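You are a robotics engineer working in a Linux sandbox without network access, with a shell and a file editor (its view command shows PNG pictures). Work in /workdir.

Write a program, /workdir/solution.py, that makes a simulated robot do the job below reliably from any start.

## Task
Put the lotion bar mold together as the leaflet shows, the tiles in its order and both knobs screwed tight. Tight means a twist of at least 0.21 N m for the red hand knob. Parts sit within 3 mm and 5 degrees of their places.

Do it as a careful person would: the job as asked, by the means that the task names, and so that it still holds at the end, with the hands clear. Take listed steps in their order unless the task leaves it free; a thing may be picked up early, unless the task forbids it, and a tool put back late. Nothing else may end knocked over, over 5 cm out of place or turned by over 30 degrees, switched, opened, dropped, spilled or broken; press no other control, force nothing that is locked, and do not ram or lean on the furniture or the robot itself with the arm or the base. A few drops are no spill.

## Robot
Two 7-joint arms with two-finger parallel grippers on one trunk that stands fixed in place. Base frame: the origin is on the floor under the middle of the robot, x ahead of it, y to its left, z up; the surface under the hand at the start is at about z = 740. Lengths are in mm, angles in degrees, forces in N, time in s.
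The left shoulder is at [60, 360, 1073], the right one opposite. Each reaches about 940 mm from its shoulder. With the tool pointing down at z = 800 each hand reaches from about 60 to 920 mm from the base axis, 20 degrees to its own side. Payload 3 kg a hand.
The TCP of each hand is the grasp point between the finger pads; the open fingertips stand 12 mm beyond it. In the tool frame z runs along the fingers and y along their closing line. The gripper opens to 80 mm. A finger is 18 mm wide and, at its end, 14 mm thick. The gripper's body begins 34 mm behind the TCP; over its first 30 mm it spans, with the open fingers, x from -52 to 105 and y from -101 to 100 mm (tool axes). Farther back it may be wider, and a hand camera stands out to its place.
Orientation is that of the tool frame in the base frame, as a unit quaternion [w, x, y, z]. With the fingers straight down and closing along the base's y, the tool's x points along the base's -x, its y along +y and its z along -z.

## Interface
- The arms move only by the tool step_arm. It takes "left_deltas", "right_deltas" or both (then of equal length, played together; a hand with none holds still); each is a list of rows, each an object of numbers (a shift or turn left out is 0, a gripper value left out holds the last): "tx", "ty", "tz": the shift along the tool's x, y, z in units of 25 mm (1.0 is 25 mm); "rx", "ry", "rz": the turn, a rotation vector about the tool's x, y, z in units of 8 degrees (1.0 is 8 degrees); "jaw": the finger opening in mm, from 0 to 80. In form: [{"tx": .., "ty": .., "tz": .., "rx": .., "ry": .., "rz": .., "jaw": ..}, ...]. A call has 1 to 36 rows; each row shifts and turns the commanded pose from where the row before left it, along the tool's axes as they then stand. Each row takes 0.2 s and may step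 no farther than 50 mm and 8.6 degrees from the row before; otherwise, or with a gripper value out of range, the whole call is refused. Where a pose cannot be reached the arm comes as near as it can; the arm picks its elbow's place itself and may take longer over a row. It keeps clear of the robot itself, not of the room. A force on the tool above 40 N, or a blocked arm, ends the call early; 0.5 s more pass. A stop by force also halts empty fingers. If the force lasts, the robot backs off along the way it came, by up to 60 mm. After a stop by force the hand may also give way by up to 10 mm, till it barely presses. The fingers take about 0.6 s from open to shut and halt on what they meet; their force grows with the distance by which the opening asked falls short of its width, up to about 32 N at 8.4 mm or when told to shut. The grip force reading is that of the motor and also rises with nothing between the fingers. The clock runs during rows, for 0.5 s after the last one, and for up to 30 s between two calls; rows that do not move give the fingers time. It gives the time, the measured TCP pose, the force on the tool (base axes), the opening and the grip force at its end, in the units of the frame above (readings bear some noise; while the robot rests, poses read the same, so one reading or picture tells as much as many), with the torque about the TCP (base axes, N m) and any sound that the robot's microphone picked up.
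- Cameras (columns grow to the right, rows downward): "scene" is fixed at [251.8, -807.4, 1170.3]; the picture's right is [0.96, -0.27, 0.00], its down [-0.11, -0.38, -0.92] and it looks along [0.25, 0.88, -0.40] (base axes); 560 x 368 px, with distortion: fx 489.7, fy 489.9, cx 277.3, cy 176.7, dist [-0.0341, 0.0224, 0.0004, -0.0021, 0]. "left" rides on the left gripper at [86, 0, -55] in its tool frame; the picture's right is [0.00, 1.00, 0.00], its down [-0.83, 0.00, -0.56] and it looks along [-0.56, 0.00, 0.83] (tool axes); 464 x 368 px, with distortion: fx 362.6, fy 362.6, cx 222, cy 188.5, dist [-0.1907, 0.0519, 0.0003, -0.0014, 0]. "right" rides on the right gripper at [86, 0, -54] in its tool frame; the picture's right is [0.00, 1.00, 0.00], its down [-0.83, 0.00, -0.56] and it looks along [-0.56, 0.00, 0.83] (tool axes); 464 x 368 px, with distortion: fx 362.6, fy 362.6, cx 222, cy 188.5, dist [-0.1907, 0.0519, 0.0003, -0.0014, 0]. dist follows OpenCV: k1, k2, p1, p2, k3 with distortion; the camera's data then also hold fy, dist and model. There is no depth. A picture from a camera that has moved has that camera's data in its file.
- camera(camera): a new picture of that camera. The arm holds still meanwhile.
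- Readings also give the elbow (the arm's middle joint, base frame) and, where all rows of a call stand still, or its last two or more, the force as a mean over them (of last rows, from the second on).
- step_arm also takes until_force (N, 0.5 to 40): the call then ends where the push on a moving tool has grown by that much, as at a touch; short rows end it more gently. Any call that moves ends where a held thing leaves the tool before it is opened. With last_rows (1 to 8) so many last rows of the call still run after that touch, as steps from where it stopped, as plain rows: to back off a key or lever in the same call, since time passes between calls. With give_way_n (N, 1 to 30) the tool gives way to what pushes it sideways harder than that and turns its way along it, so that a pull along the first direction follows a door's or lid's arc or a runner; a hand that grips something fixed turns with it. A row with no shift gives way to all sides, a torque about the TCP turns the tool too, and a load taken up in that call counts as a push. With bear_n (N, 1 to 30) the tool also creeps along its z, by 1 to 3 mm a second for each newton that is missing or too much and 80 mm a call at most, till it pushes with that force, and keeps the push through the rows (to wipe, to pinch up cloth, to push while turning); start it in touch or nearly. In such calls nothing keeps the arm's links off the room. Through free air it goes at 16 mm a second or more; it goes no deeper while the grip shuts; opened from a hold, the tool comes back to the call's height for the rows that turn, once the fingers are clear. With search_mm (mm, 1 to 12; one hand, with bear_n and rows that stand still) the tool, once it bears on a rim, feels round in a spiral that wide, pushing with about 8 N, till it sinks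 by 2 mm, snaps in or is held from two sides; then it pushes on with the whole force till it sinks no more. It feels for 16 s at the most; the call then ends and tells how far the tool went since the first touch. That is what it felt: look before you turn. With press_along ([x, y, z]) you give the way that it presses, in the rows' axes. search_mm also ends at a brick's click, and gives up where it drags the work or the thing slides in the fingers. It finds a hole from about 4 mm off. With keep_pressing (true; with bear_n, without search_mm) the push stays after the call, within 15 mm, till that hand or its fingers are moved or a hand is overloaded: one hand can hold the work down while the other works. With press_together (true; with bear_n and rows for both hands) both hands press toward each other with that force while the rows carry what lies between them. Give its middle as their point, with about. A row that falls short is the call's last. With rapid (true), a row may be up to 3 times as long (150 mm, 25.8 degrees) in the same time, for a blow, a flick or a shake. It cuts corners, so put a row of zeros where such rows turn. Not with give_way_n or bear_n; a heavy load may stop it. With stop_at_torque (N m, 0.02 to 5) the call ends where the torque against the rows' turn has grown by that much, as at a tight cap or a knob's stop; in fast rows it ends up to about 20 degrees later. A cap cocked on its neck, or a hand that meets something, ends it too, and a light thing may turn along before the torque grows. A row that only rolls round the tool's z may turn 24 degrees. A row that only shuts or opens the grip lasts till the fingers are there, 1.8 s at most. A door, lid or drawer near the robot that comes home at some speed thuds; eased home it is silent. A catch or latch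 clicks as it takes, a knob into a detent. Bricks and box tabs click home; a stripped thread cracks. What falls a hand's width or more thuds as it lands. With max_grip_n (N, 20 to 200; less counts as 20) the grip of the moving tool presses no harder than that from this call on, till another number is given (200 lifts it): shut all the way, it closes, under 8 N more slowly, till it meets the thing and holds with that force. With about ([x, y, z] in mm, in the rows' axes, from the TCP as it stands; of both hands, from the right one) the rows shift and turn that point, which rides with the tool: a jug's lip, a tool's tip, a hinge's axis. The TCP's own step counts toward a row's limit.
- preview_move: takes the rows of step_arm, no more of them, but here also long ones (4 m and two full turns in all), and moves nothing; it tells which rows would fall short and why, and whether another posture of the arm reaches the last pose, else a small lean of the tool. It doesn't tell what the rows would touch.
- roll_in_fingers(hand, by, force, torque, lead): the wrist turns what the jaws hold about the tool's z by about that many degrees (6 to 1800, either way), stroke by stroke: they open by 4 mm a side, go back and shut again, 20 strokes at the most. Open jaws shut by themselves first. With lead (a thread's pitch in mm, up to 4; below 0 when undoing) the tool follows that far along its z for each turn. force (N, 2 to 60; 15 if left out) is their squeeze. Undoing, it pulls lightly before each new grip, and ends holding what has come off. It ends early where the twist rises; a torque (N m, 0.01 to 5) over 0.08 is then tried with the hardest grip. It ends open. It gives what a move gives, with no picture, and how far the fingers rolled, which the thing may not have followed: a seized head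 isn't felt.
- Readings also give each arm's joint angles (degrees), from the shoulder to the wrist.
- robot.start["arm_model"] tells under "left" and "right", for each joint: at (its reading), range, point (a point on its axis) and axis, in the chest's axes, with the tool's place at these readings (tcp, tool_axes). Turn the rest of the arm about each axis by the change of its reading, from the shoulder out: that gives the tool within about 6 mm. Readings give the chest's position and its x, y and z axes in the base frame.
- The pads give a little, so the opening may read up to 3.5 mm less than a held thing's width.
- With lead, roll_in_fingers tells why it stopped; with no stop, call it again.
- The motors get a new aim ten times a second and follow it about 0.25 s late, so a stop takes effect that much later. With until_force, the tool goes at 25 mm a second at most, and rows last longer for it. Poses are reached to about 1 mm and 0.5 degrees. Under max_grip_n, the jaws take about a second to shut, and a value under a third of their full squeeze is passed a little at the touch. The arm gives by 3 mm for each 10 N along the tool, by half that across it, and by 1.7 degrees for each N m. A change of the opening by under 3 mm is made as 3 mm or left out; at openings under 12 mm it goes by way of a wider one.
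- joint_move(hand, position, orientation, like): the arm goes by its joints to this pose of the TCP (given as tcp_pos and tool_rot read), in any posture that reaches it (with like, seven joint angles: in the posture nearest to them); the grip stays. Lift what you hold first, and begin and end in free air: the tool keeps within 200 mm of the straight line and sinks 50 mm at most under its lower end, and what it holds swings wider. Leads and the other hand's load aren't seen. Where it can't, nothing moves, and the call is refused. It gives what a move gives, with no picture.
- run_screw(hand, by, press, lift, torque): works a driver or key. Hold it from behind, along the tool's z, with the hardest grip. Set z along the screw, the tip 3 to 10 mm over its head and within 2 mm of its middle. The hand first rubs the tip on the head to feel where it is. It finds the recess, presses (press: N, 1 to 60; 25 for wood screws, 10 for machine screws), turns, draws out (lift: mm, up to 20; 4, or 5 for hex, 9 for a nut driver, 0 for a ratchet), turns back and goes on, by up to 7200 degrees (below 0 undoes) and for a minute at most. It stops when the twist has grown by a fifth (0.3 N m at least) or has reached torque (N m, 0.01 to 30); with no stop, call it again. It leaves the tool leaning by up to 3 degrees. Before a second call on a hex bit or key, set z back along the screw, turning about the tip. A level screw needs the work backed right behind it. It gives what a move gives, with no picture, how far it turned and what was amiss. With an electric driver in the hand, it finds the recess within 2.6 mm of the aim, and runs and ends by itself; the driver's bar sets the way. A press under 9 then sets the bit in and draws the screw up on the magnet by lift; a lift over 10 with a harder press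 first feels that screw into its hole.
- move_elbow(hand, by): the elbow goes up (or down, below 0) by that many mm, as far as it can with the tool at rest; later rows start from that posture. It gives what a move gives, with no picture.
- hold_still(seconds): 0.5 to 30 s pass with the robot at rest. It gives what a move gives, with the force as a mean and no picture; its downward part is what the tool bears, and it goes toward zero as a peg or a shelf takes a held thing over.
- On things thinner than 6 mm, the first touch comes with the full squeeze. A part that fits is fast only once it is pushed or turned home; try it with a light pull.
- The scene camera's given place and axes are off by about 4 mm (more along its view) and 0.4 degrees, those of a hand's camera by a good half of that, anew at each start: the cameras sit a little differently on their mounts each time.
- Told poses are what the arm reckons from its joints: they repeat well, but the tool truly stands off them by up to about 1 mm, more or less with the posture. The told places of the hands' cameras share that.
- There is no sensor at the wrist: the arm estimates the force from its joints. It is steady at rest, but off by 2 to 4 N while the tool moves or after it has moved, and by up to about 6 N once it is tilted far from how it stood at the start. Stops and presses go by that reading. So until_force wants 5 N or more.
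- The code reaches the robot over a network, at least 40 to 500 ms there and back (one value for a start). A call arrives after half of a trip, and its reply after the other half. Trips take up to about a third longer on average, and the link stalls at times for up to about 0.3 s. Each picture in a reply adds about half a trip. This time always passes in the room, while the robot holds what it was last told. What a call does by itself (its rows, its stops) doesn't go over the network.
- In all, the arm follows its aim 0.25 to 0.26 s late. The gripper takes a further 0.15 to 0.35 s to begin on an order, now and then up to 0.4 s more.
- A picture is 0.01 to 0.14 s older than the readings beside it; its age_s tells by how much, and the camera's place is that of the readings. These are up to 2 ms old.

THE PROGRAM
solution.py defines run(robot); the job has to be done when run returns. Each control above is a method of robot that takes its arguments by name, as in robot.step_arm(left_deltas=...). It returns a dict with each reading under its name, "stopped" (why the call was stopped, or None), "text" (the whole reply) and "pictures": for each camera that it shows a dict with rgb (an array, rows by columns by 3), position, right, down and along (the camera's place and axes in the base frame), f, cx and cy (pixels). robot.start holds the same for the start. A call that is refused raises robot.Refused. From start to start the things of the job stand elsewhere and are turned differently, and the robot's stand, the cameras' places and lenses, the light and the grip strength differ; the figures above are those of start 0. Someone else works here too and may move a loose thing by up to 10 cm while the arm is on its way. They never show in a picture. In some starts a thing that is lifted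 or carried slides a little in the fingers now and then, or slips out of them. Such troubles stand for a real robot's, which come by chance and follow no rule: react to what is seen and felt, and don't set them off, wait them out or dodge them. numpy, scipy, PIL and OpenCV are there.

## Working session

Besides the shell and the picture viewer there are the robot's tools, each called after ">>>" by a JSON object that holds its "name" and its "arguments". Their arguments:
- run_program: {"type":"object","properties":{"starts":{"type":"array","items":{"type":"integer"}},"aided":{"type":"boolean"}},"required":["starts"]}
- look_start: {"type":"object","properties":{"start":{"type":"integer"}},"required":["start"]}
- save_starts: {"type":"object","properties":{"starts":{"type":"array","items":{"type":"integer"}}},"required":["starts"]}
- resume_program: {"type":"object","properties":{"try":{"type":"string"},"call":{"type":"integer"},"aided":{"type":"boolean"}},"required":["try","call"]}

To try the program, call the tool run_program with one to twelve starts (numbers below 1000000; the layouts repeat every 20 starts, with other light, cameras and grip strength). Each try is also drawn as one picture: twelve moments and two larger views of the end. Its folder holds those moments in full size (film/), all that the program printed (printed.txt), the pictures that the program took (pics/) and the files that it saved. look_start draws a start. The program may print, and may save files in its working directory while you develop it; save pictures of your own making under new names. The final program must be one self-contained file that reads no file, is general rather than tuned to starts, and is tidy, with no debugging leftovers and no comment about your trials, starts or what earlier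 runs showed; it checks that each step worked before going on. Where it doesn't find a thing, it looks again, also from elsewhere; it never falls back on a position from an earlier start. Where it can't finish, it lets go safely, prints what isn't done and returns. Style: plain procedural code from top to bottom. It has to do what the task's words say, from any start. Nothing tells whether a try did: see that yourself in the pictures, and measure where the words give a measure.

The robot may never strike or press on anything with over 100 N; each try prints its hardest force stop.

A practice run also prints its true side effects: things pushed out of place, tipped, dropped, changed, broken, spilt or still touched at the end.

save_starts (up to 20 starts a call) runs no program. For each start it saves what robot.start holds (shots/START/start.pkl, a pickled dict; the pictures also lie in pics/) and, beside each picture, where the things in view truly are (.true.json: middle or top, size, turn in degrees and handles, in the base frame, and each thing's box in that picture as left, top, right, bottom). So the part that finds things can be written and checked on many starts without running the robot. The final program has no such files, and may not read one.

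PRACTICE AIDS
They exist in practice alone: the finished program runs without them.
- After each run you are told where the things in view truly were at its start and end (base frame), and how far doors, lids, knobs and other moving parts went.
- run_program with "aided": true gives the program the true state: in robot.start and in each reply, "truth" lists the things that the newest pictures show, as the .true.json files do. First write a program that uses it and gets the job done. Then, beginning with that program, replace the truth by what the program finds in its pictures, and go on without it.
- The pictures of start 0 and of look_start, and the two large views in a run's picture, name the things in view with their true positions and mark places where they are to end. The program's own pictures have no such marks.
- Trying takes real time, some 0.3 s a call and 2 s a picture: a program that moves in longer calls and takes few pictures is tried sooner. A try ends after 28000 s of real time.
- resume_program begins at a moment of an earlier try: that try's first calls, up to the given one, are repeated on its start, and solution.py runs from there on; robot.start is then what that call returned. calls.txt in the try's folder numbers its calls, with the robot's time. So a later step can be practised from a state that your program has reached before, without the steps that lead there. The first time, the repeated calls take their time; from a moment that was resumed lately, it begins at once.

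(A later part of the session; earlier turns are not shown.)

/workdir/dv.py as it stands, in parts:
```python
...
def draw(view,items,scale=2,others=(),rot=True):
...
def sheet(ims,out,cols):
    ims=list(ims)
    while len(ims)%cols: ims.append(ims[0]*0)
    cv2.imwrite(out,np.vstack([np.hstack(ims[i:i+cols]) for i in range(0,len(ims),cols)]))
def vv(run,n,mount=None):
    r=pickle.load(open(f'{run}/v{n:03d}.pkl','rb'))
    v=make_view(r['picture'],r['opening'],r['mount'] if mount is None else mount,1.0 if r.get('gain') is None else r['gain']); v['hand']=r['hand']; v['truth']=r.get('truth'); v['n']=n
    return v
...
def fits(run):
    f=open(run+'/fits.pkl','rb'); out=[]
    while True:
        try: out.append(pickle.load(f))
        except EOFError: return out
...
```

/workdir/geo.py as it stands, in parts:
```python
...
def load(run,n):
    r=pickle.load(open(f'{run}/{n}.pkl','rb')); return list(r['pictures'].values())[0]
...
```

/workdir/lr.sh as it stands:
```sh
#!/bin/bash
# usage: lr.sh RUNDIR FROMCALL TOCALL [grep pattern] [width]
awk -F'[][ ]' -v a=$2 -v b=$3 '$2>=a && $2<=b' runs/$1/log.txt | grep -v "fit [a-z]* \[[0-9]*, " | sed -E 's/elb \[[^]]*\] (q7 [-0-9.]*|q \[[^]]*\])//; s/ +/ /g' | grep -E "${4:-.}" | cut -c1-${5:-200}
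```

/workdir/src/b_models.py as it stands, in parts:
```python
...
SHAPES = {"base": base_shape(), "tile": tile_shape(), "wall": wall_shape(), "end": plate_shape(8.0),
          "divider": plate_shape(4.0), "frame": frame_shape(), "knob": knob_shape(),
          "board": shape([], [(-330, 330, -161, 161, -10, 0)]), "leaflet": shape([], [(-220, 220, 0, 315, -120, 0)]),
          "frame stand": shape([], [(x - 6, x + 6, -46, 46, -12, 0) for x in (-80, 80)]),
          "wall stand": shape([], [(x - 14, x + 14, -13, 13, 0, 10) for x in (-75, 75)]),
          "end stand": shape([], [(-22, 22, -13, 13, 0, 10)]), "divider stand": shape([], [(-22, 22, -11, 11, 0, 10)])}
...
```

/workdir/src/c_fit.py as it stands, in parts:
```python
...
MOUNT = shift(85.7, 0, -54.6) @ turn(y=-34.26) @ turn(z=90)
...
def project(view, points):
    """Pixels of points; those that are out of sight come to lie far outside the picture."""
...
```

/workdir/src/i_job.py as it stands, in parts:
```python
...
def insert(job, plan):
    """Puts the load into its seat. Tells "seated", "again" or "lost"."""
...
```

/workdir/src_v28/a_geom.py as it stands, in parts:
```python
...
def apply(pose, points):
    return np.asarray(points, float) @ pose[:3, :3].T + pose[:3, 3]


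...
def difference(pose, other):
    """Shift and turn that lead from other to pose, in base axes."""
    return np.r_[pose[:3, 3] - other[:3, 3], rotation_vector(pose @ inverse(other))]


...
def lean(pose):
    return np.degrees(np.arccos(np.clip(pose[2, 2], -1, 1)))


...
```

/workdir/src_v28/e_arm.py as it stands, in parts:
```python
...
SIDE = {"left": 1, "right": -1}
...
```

```bash
cd /workdir; cat > tmp/z.py <<'E'
import sys; sys.path.insert(0,'/workdir')
from dv import *
for run in sorted(glob.glob('runs/024_*')+glob.glob('runs/029_*')):
    st=pickle.load(open(sorted(glob.glob(run+'/state*.pkl'))[0],'rb'))[1]
    F=fits(run)
    zs={h:[] for h in SIDE}
    for ns,k,g,(p,s),o,kw in F:
        if k=='mold' and s>0.55: zs[vv(run,ns[-1])['hand']].append((p[2,3],len(ns)))
    print(run[5:],'base z %.1f'%st['base']['pose'][2,3],'lean %.2f'%lean(st['base']['pose']),*[f"{h} off {a['offset'].round(1)} mnt {difference(a['mount'],MOUNT).round(1)} z1 {np.median([z for z,n in zs[h] if n==1] or [0]):.1f} z2 {np.median([z for z,n in zs[h] if n==2] or [0]):.1f}" for h,a in zip(SIDE,st['arms'])])
E
python tmp/z.py | sed -E 's/ +/ /g'
```

```text
024_start68 base z 750.7 lean 0.14 left off [-0.7 -0.1 -0.4] mnt [ 4.9 -0.3 -1.3 -0. -0. 0. ] z1 750.6 z2 750.8 right off [-0.4 -0.7 0.3] mnt [-2.2 0.3 -0.3 -0. 0. 0. ] z1 751.0 z2 751.5
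024_start69 base z 750.1 lean 0.01 left off [ 0.8 0.6 -0.4] mnt [-3.7 0.8 3.8 -0.2 0.1 0.1] z1 750.2 z2 750.2 right off [0.2 1.1 0.3] mnt [ 1.9 -0.8 -1. -0.1 0. 0.1] z1 750.8 z2 751.5
024_start70 base z 751.3 lean 0.62 left off [-0.7 -0.7 -0.5] mnt [-1.9 -0.2 0.6 -0.1 0. 0. ] z1 750.8 z2 750.3 right off [ 0.4 -1.2 0.4] mnt [-2.9 -2.1 3.1 0.1 0. -0.1] z1 751.4 z2 751.9
024_start71 base z 751.7 lean 0.16 left off [ 0.6 0.2 -0.6] mnt [-1.5 0.7 0.4 0. 0.1 -0.1] z1 751.1 z2 751.1 right off [-0.1 0.8 -0.1] mnt [-1.5 -0.7 0.2 -0.1 0. 0.1] z1 751.4 z2 751.7
024_start72 base z 749.5 lean 0.16 left off [ 0.4 0.3 -0.1] mnt [-1.2 1.5 1.7 0.2 -0. -0.2] z1 749.8 z2 749.6 right off [-0.4 0.4 0.4] mnt [ 4.3 -1.2 -0.8 -0.2 0. 0.2] z1 750.1 z2 751.1
024_start73 base z 750.6 lean 0.05 left off [ 0.7 -0.5 -0.7] mnt [ 0.3 -0.3 -1.3 -0.1 0. 0.1] z1 750.1 z2 749.4 right off [0.8 0.3 0.2] mnt [ 1.5 -1.1 -2.1 -0. 0. 0. ] z1 750.9 z2 751.0
024_start74 base z 750.5 lean 0.29 left off [-0.5 -0.1 -0.5] mnt [ 0.4 0.4 -1.7 0.2 0. -0.2] z1 750.6 z2 750.7 right off [-0.2 -0.4 0.6] mnt [ 2. 1.6 -0.3 -0.2 0. 0. ] z1 750.3 z2 750.8
024_start75 base z 750.9 lean 0.09 left off [ 0.3 0.2 -0.5] mnt [-2.1 -0.3 -2.8 0.2 0. -0.2] z1 750.4 z2 750.3 right off [-0.7 0.7 0.5] mnt [-1.8 -0.3 1. 0.1 0. -0.1] z1 750.7 z2 751.3
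024_start76 base z 750.3 lean 0.12 left off [-0.1 0.9 -0.6] mnt [ 3.3 0.6 -2.3 -0.1 0. 0.1] z1 750.4 z2 751.0 right off [-0.9 0.2 0.5] mnt [-0.8 2.6 0.7 -0. 0. -0.1] z1 750.5 z2 751.0
024_start77 base z 750.2 lean 1.04 left off [-0.4 0.6 -0.4] mnt [-1. 0.8 1.3 0. 0. -0.1] z1 750.8 z2 750.3 right off [-0.9 -0.1 0.2] mnt [ 2. 0.9 -0.6 0. 0. -0. ] z1 0.0 z2 0.0
024_start78 base z 750.6 lean 0.19 left off [ 0.5 -0.5 -0.6] mnt [ 1.5 -1.2 -0.6 -0. 0. 0.1] z1 750.5 z2 750.4 right off [0.9 0.2 0.8] mnt [-0.5 -0. 1. -0.1 0. 0.1] z1 751.2 z2 751.3
024_start79 base z 750.1 lean 0.24 left off [-0.1 0.3 -0.4] mnt [ 0.3 1. -2.8 0.2 0. -0.2] z1 750.0 z2 750.3 right off [-0.5 -0.5 0.7] mnt [-0.7 1. -0.1 -0.1 0. -0. ] z1 750.5 z2 751.3
029_start1000 base z 750.4 lean 0.06 left off [ 0.5 0.4 -0.6] mnt [-2.3 -0.2 -1.1 0.1 0. -0.2] z1 750.8 z2 750.7 right off [0. 0.5 0.6] mnt [ 0. -0.6 -1.5 0. 0. 0. ] z1 751.7 z2 752.0
029_start1001 base z 750.2 lean 0.04 left off [-0.6 -0.2 -0.5] mnt [-0.6 0.5 -1.3 0.1 0. -0.1] z1 750.5 z2 750.4 right off [ 0.1 -0.6 0.7] mnt [-3.7 0.2 -0.7 -0.1 0.1 0.1] z1 750.9 z2 750.5
029_start1002 base z 752.2 lean 0.09 left off [ 0. 0.6 -0.7] mnt [ 1.5 1.7 -5.1 0.1 -0. -0.1] z1 750.9 z2 750.0 right off [-0.2 0.9 0.4] mnt [-0.5 -1.6 -0.5 -0. 0. 0. ] z1 0.0 z2 752.9
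029_start1003 base z 750.9 lean 0.06 left off [-0.2 0.1 -0.5] mnt [ 2.9 -0. 1.1 -0.2 0. 0.1] z1 750.9 z2 751.0 right off [-0.2 -0.4 0.4] mnt [ 3.3 1.5 -1.7 0.1 0. -0.1] z1 0.0 z2 751.0
029_start1004 base z 750.4 lean 0.03 left off [ 0.1 -0.4 -0.5] mnt [-0. -0.8 -1.3 -0.1 0. 0.2] z1 750.4 z2 750.5 right off [0.6 0.2 0.6] mnt [ 2.3 -1.3 1.5 0. 0. -0. ] z1 751.2 z2 750.5
029_start1005 base z 752.6 lean 0.11 left off [ 0.8 -0.1 -0.5] mnt [ 0.2 2.1 -2.6 0. 0. -0. ] z1 749.7 z2 750.0 right off [0.7 0.7 0.6] mnt [ 0.8 0.1 1.2 -0. 0. -0. ] z1 750.2 z2 752.4
029_start1006 base z 750.5 lean 0.08 left off [-0.3 -0.6 -0.4] mnt [-2. -2.6 1.6 0.1 0. -0.1] z1 750.6 z2 751.0 right off [ 0.2 -0.9 0.2] mnt [-3.1 0.7 -0. 0.1 0. -0.1] z1 0.0 z2 0.0
029_start1007 base z 750.3 lean 0.08 left off [ 0.1 0.7 -0.3] mnt [-1.4 0.9 -3.1 0.2 0. -0.2] z1 750.8 z2 750.7 right off [-0.6 0.4 0.6] mnt [-0.1 -0.8 -5. -0.1 -0. 0. ] z1 0.0 z2 0.0
```

```bash
cd /workdir && ./lr.sh 024_start72 0 900 "fit divider|PUSH_HOME.*divider|EVENT|SITS pale div" 150 | sed -n '1,40p' | cut -c1-140; cat > tmp/v.py <<'E'
import sys; sys.path.insert(0,'/workdir')
from dv import *
ims=[]
for run,n in (('runs/024_start72',79),('runs/024_start69',82)):
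  F=[x for x in fits(run) if x[0][-1]==n and x[1]=='divider']
  for k in (n-1,n):
    v=vv(run,k); v=dict(v,smooth=v['smooth'],rgb=np.clip(v['rgb']*1.8,0,255))
    for x in (None,F[0],F[1]):
        im=draw(v,[] if x is None else [(SHAPES['divider'],v['tool']@x[3][0])],4)
        c=int((464-project(v,apply(v['tool']@F[0][3][0],[(0,0,38)]))[0,0])*4)
        ims.append(im[500:1300,c-70:c+70])
sheet(ims,'tmp/a.png',12)
E
python tmp/v.py
```

```text
[135 207s] EVENT bear(0,-0,0)
[136 212s] EVENT search(0,1,-3)
[185 286s] EVENT bear(0,0,0)
[207 319s] EVENT bear(0,-0,0)
[229 359s] EVENT slid(-2,-2,-1)
[253 405s] EVENT bear(0,0,0)
[254 415s] EVENT search(-4,0,-20)
[263 432s] fit divider [76] [-0.3 1.1 0. 0. -0. -0.08] 0.96
[273 447s] EVENT slid(-0,-4,-0)
[276 454s] EVENT bear(-1,-0,-20)
[276 454s] PUSH_HOME right <[505.2 85.7 796.4] h-179.0 l179.8> divider -> 1.71 (0.0s)
[283 466s] SITS pale divider <[505.7 86. 771.7] h1.2 l0.4> <[-60. 0. 20.] h90.0 l0.0> <[ 0.2 0.5 -0.1] h0.3 l0.4> -> True (0.0s)
[285 471s] fit divider [82] [ 0.07 1.43 -0. -0. -0. -0.2 ] 0.91
[295 486s] EVENT slid(-0,-4,-0)
[298 493s] EVENT bear(-0,-0,-18)
[298 493s] PUSH_HOME right <[507.1 45.9 796.5] h-179.3 l179.8> divider -> 2.09 (0.0s)
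[305 505s] SITS pale divider <[506.4 46.2 771.7] h0.9 l0.2> <[-20. 0. 20.] h90.0 l0.0> <[0.1 0.7 0.1] h0.0 l0.3> -> True (0.0s)
[309 513s] fit divider [88] [ 0.41 1.07 -0. -0. 0. -0.26] 0.94
[319 528s] EVENT slid(-0,-2,-0)
[322 536s] EVENT bear(0,0,-0)
[322 536s] PUSH_HOME right <[506.7 5.7 796.9] h-179.0 l179.8> divider -> 1.41 (0.0s)
[329 548s] SITS pale divider <[507.3 5.7 771.6] h0.8 l0.3> <[20. 0. 20.] h90.0 l0.0> <[0.2 0.3 0.1] h-0.2 l0.4> -> True (0.0s)
[331 553s] fit divider [94] [-0.27 1.07 -0. 0.01 0. -0.08] 0.98
[341 568s] EVENT slid(-0,-3,-0)
[344 577s] EVENT bear(0,0,-0)
[344 577s] PUSH_HOME right <[507.7 -34.3 796.5] h-179.0 l179.9> divider -> 2.15 (0.0s)
[351 589s] SITS pale divider <[507.8 -33.9 771.3] h1.1 l0.3> <[60. 0. 20.] h90.0 l0.0> <[ 0.2 0.8 -0.2] h0.1 l0.4> -> True (0.0s)
[366 612s] EVENT bear(0,1,-0)
[367 617s] EVENT search(-3,-0,-20)
[400 675s] EVENT bear(-0,0,-4)
```

View /workdir/tmp/a.png

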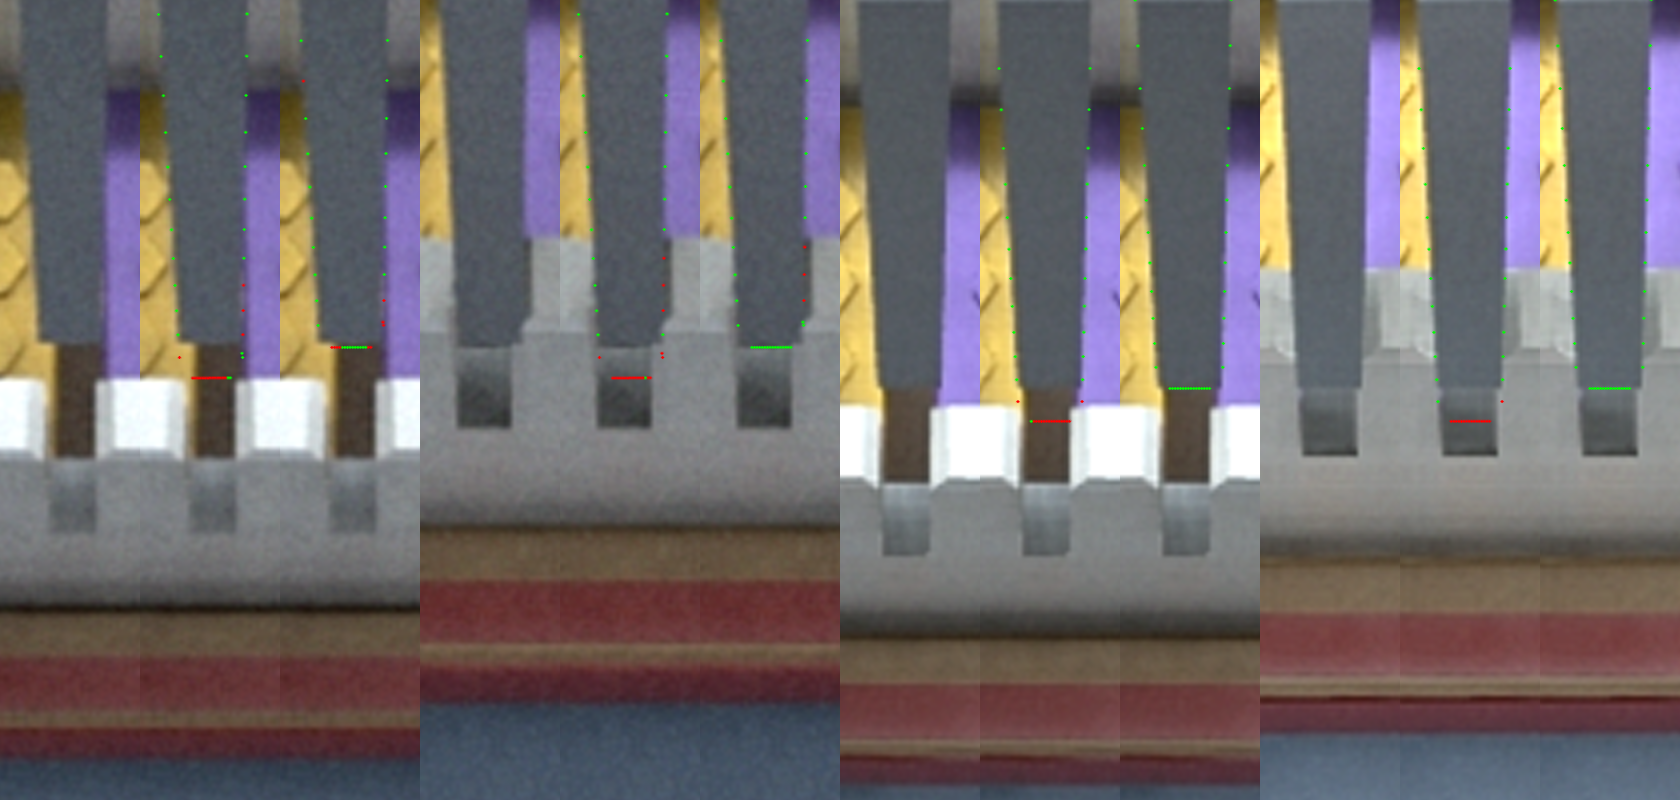

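```bash
cd /workdir && wc -l src/* && ls
```

```text
   75 src/a_geom.py
  186 src/b_models.py
  186 src/c_fit.py
  156 src/d_find.py
   71 src/e_arm.py
  146 src/f_room.py
  152 src/g_grip.py
  302 src/h_measure.py
  343 src/i_job.py
 1617 total
build.sh
dev_log.py
dv.py
ed.py
ev.py
fits.pkl
geo.py
lg.sh
lib0.py
log.txt
lr.sh
mos.py
ov.py
ov2.py
par.sh
pics
res.sh
rl.sh
runs
sheet.py
shots
show.py
solution.py
src
src_v20
src_v24
src_v28
st.py
start0
t_cal.py
t_col.py
t_find.py
t_fing.py
t_fing2.py
t_geo.py
t_inspect.py
t_k3.py
t_k4.py
t_k5.py
t_knob.py
t_knob2.py
t_knobs.py
t_lineup.py
t_lineup2.py
t_load.py
t_mold.py
t_plan.py
t_z.py
tmp
x_drop.py
x_first.py
x_hands.py
x_knobs.py
x_survey.py
x_torque.py
```

```bash
cd /workdir && cat src/a_geom* src/b_models*
```

```text
"""Puts the lotion bar mold together: tiles, walls, ends, dividers, clamp frame, knobs.

Lengths are in mm and angles in degrees. A pose is a 4 x 4 matrix. Every part is
found by its colour, and measured by fitting its edges to the hand cameras' pictures.
"""
import itertools

import cv2
import numpy as np
from scipy import ndimage
from scipy.spatial.transform import Rotation


# ---------------------------------------------------------------- poses

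def shift(x=0.0, y=0.0, z=0.0):
    pose = np.eye(4)
    pose[:3, 3] = x, y, z
    return pose


def turn(x=0.0, y=0.0, z=0.0):
    """The pose that turns by this rotation vector."""
    pose = np.eye(4)
    pose[:3, :3] = Rotation.from_rotvec([x, y, z], degrees=True).as_matrix()
    return pose


def inverse(pose):
    back = np.eye(4)
    back[:3, :3] = pose[:3, :3].T
    back[:3, 3] = -pose[:3, :3].T @ pose[:3, 3]
    return back


def apply(pose, points):
    return np.asarray(points, float) @ pose[:3, :3].T + pose[:3, 3]


def rotation_vector(pose):
    return Rotation.from_matrix(pose[:3, :3]).as_rotvec(degrees=True)


def difference(pose, other):
    """Shift and turn that lead from other to pose, in base axes."""
    return np.r_[pose[:3, 3] - other[:3, 3], rotation_vector(pose @ inverse(other))]


def nudged(pose, step):
    """The pose shifted and turned about its own origin, in base axes."""
    moved = turn(*step[3:]) @ pose
    moved[:3, 3] = pose[:3, 3] + step[:3]
    return moved


def heading(pose):
    return np.degrees(np.arctan2(pose[1, 0], pose[0, 0]))


def lean(pose):
    return np.degrees(np.arccos(np.clip(pose[2, 2], -1, 1)))


def wrapped(angle, period=360.0):
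    return (angle + period / 2) % period - period / 2


def flat_pose(x, y, z, yaw):
    return shift(x, y, z) @ turn(z=yaw)


def length(vector):
    return float(np.linalg.norm(vector))


# ---------------------------------------------------------------- the parts' shapes
# A shape holds points on its edges, the edges' directions, and boxes that fill it.
# Its origin is the middle of its underside, its x runs along its length.

BASE_TOP = 20.0
STUD_AT, STUD_TOP = 133.0, 79.0
PITCH = 40.0
WALL_AT, WALL_FOOT, WALL_HEIGHT = 32.0, 14.0, 44.0
END_AT = 102.0
PLATE_HEIGHT = 38.0
MOLD_TOP = BASE_TOP + PLATE_HEIGHT
FRAME_THICK = 8.0
TILE_THICK = 12.0
FINGERTIP = 12.0
# length, thickness and height of the parts that stand on edge
PLATES = {"wall": (236, 8, WALL_HEIGHT), "end": (92, 8, PLATE_HEIGHT), "divider": (92, 4, PLATE_HEIGHT)}
MIDDLE = {"tile": (0, 0, 6), "knob": (0, 0, 11), "wall": (0, 0, 22), "end": (0, 0, 19), "divider": (0, 0, 19),
          "frame": (0, 0, 4)}


def line(start, end, spacing=2.0, facing=(0, 0, 0), also=(0, 0, 0), margin=1.0):
    """Points on a straight edge; it counts only when seen from the sides facing and also."""
    start, end = np.array(start, float), np.array(end, float)
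    size = length(end - start)
    along = (end - start) / size
    count = max(1, int(round((size - 2 * margin) / spacing)))
    steps = margin + (np.arange(count) + 0.5) * (size - 2 * margin) / count
    return np.c_[start + steps[:, None] * along, np.tile(np.r_[along, facing, also], (count, 1))]


def outline(corners, spacing=2.0):
    return [line(a, b, spacing) for a, b in zip(corners, corners[1:] + corners[:1])]


def rectangle(x0, x1, y0, y1, z, spacing=2.0):
    return outline([(x0, y0, z), (x1, y0, z), (x1, y1, z), (x0, y1, z)], spacing)


def bevelled(x0, x1, y0, y1, z, bevel, spacing=2.0):
    """The outline of a top with bevelled edges: a bevel's foot where it is seen, else its head."""
    edges = []
    for inset, height, side in ((0, z - bevel, 1), (bevel, z, -1)):
        a, b, c, d = x0 + inset, x1 - inset, y0 + inset, y1 - inset
        edges += [line((a, y, height), (b, y, height), spacing, (0, side * s, side)) for y, s in ((c, -1), (d, 1))]
        edges += [line((x, c, height), (x, d, height), spacing / 2, (side * s, 0, side)) for x, s in ((a, -1), (b, 1))]
    return edges


def uprights(x0, x1, y0, y1, z0, z1, spacing=2.0):
    return [line((x, y, z0), (x, y, z1), spacing) for x in (x0, x1) for y in (y0, y1)]


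def circle(x, y, z, radius, count):
    a = np.arange(count) * 2 * np.pi / count
    return [np.c_[x + radius * np.cos(a), y + radius * np.sin(a), z + 0 * a, -np.sin(a), np.cos(a), 0 * a]]


def column(x, radius, lobes, low, high):
    """The upright outlines, the lower rim and the upper rim of a round body with six lobes of that size."""
    a, up = np.arange(60) * np.pi / 30, np.array([0, 0, 1.0])
    rim = (radius + lobes * np.cos(6 * a))[:, None] * np.c_[np.cos(a), np.sin(a), 0 * a] + (x, 0, 0)
    along = np.roll(rim, -1, 0) - np.roll(rim, 1, 0)
    along /= np.linalg.norm(along, axis=1)[:, None]
    out = np.cross(along, up)
    sides = [line(point + low * up, point + high * up, 2.0, side * before, -side * after) for side in (-1, 1)
             for point, before, after in zip(rim, out + np.roll(out, 1, 0), out + np.roll(out, -1, 0))]
    rims = [[np.c_[rim + z * up, along, out], np.c_[rim + z * up, along, way + 0.4 * out, -out]]
            for z, way in ((low, -up), (high, up))]
    return sides, *rims


def lattice(boxes, inset):
    """Points about 4 mm apart, fewer in large boxes, that fill the boxes up to inset from their faces."""
    points = [np.zeros((0, 3))]
    for box in boxes:
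        axes = [np.linspace(low + inset, high - inset, int(min(60, 2 + (high - low) // 4.5))) for low, high in box]
        points.append(np.stack(np.meshgrid(*axes), -1).reshape(-1, 3))
    return np.vstack(points)


def shape(edges, boxes):
    samples = np.vstack([np.zeros((0, 12))] + [np.pad(edge, ((0, 0), (0, 12 - edge.shape[1]))) for edge in edges])
    return {"points": samples[:, :3], "along": samples[:, 3:6], "facing": samples[:, 6:9], "also": samples[:, 9:],
            "boxes": np.array(boxes, float).reshape(-1, 3, 2)}


def base_shape():
    edges = rectangle(-150.1, 150.1, -50.1, 50.1, BASE_TOP, 3) + [line((-100, -43, BASE_TOP), (100, -43, BASE_TOP), 3)]
    for i in range(-2, 3):
        edges += bevelled(i * PITCH - 7.1, i * PITCH + 7.1, -18.1, 18.1, BASE_TOP + 5, 2.0)
    boxes = [(-150, 150, -50, 50, 0, BASE_TOP)]
    for x in (-STUD_AT, STUD_AT):
        edges += column(x, 4, 0, MOLD_TOP, STUD_TOP - 1)[0]
        boxes += [(x - a, x + a, -b, b, BASE_TOP, STUD_TOP) for a, b in ((3.5, 1.9), (1.9, 3.5))]
    return shape(edges, boxes)


def tile_shape():
    """A tile's edges are rounded, so they count only where they make its outline."""
    half, middle, edges = np.array([27, 17, TILE_THICK / 2]) - 0.2, np.array([0, 0, TILE_THICK / 2]), []
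    for (first, second, along), a, b in itertools.product(itertools.permutations(np.eye(3)), (-1, 1), (-1, 1)):
        centre = middle + half * (a * first + b * second)
        edges.append(line(centre - half * along, centre + half * along, 2.0, a * first, -b * second))
    return shape(edges, [np.c_[middle - half, middle + half].ravel()])


def wall_shape():
    ends = [-118, -106.3, -97.7, -62.3, -57.7, -22.3, -17.7]
    ends += [-x for x in reversed(ends)]
    top = WALL_HEIGHT - 1
    edges, boxes = rectangle(-118, 118, -4, 4, 0, 5), [(-118, 118, -4, 4, 0, 25)]
    for x0, x1 in zip(ends[::2], ends[1::2]):
        edges += bevelled(x0, x1, -4, 4, WALL_HEIGHT, 1.0, 2.5) + uprights(x0, x1, -4, 4, 25, top, 3)
        boxes.append((x0, x1, -4, 4, 25, top))
    return shape(edges + uprights(-118, 118, -4, 4, 0, 25), boxes)


def plate_shape(thickness):
    """Seen end on, only the short edges tell where a plate is along its length, so they get many points."""
    half = thickness / 2
    edges = [line((-46, y, PLATE_HEIGHT), (46, y, PLATE_HEIGHT), 3) for y in (-half, half)]
    edges += [line((side * x, -half, z), (side * x, half, z), thickness / 24, margin=0.7)
              for side in (-1, 1) for x, z in ((46, 0.7), (45.7, PLATE_HEIGHT - 0.2))]
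    edges += uprights(-46, 46, -half, half, 1, PLATE_HEIGHT, 3)
    boxes = [(-46, 46, -half, half, 21, PLATE_HEIGHT)]
    for x0, x1 in ((-46, -36.5), (-27.5, 27.5), (36.5, 46)):
        edges += [line((x0, y, 0.5), (x1, y, 0.5)) for y in (-half, half)]
        boxes.append((x0, x1, -half, half, 0.5, 21))
    for x0, x1 in ((-36.5, -27.5), (27.5, 36.5)):
        edges += uprights(x0, x1, -half, half, 2, 21)
        edges += [line((x0, y, 21), (x1, y, 21)) for y in (-half, half)]
    return shape(edges, boxes)


def frame_shape():
    edges = rectangle(-148, 148, -39, 39, FRAME_THICK, 3) + rectangle(-148, 148, -39, 39, 0, 3)
    edges += rectangle(-100, 100, -27, 27, FRAME_THICK, 3) + rectangle(-100, 100, -27, 27, 0, 3)
    for x in (-STUD_AT, STUD_AT):
        edges += circle(x, 0, FRAME_THICK, 4.5, 20)
    boxes = [(-148, -100, -39, 39), (100, 148, -39, 39), (-100, 100, -39, -27), (-100, 100, 27, 39)]
    return shape(edges, [box + (0, FRAME_THICK) for box in boxes])


def knob_shape():
    boss, foot, _ = column(0, 8.9, 0, 0, 6)
    edges = sum(column(0, 15.45, 0.88, 7.4, 17.4), []) + boss + [rim[::2] for rim in foot]
    head = [(-x, x, -y, y, 7.7, 17.1) for x, y in ((14.2, 4), (12, 8), (7.8, 11.8), (3, 13.9))]
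    return shape(edges, head + [(-6.2, 6.2, -6.2, 6.2, 0.3, 7.7)])


def joined(pairs):
    """One shape out of (shape, pose) pairs."""
    edges = [np.hstack([apply(pose, form["points"])] + [form[key] @ pose[:3, :3].T for key in ("along", "facing", "also")])
             for form, pose in pairs]
    corners = [apply(pose, list(itertools.product(*box))) for form, pose in pairs for box in form["boxes"]]
    return shape(edges, [np.c_[points.min(0), points.max(0)] for points in corners])


def finger_shape(opening):
    """Both fingers in the tool frame."""
    half = opening / 2
    boxes = []
    for side in (-1, 1):
        boxes.append((-10, 10, *sorted((side * (half + 1.4), side * (half + 16))), -9, 12.5))
        boxes.append((-12, 12, *sorted((side * (half + 4), side * (half + 28))), -34, -3))
    return shape([], boxes)


def finger_marks(opening):
    """Edges on the fingers' sides that face the camera, in the tool frame."""
    marks = (((9.15, -6), (9.1, 8)), ((14.15, -6), (14.05, 8)), ((0, 8.5), (13, 8.5)), ((0, -6.5), (9, -6.5)),
             ((7.6, -7), (0.3, -14.4)))
    return shape([line((9, side * (opening / 2 + y0), z0), (9, side * (opening / 2 + y1), z1), 0.6)
                  for side in (-1, 1) for (y0, z0), (y1, z1) in marks], [])


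SHAPES = {"base": base_shape(), "tile": tile_shape(), "wall": wall_shape(), "end": plate_shape(8.0),
          "divider": plate_shape(4.0), "frame": frame_shape(), "knob": knob_shape(),
          "board": shape([], [(-330, 330, -161, 161, -10, 0)]), "leaflet": shape([], [(-220, 220, 0, 315, -120, 0)]),
          "frame stand": shape([], [(x - 6, x + 6, -46, 46, -12, 0) for x in (-80, 80)]),
          "wall stand": shape([], [(x - 14, x + 14, -13, 13, 0, 10) for x in (-75, 75)]),
          "end stand": shape([], [(-22, 22, -13, 13, 0, 10)]), "divider stand": shape([], [(-22, 22, -11, 11, 0, 10)])}
for form in SHAPES.values():
    form["inner"] = lattice(form["boxes"], 1.5)
```

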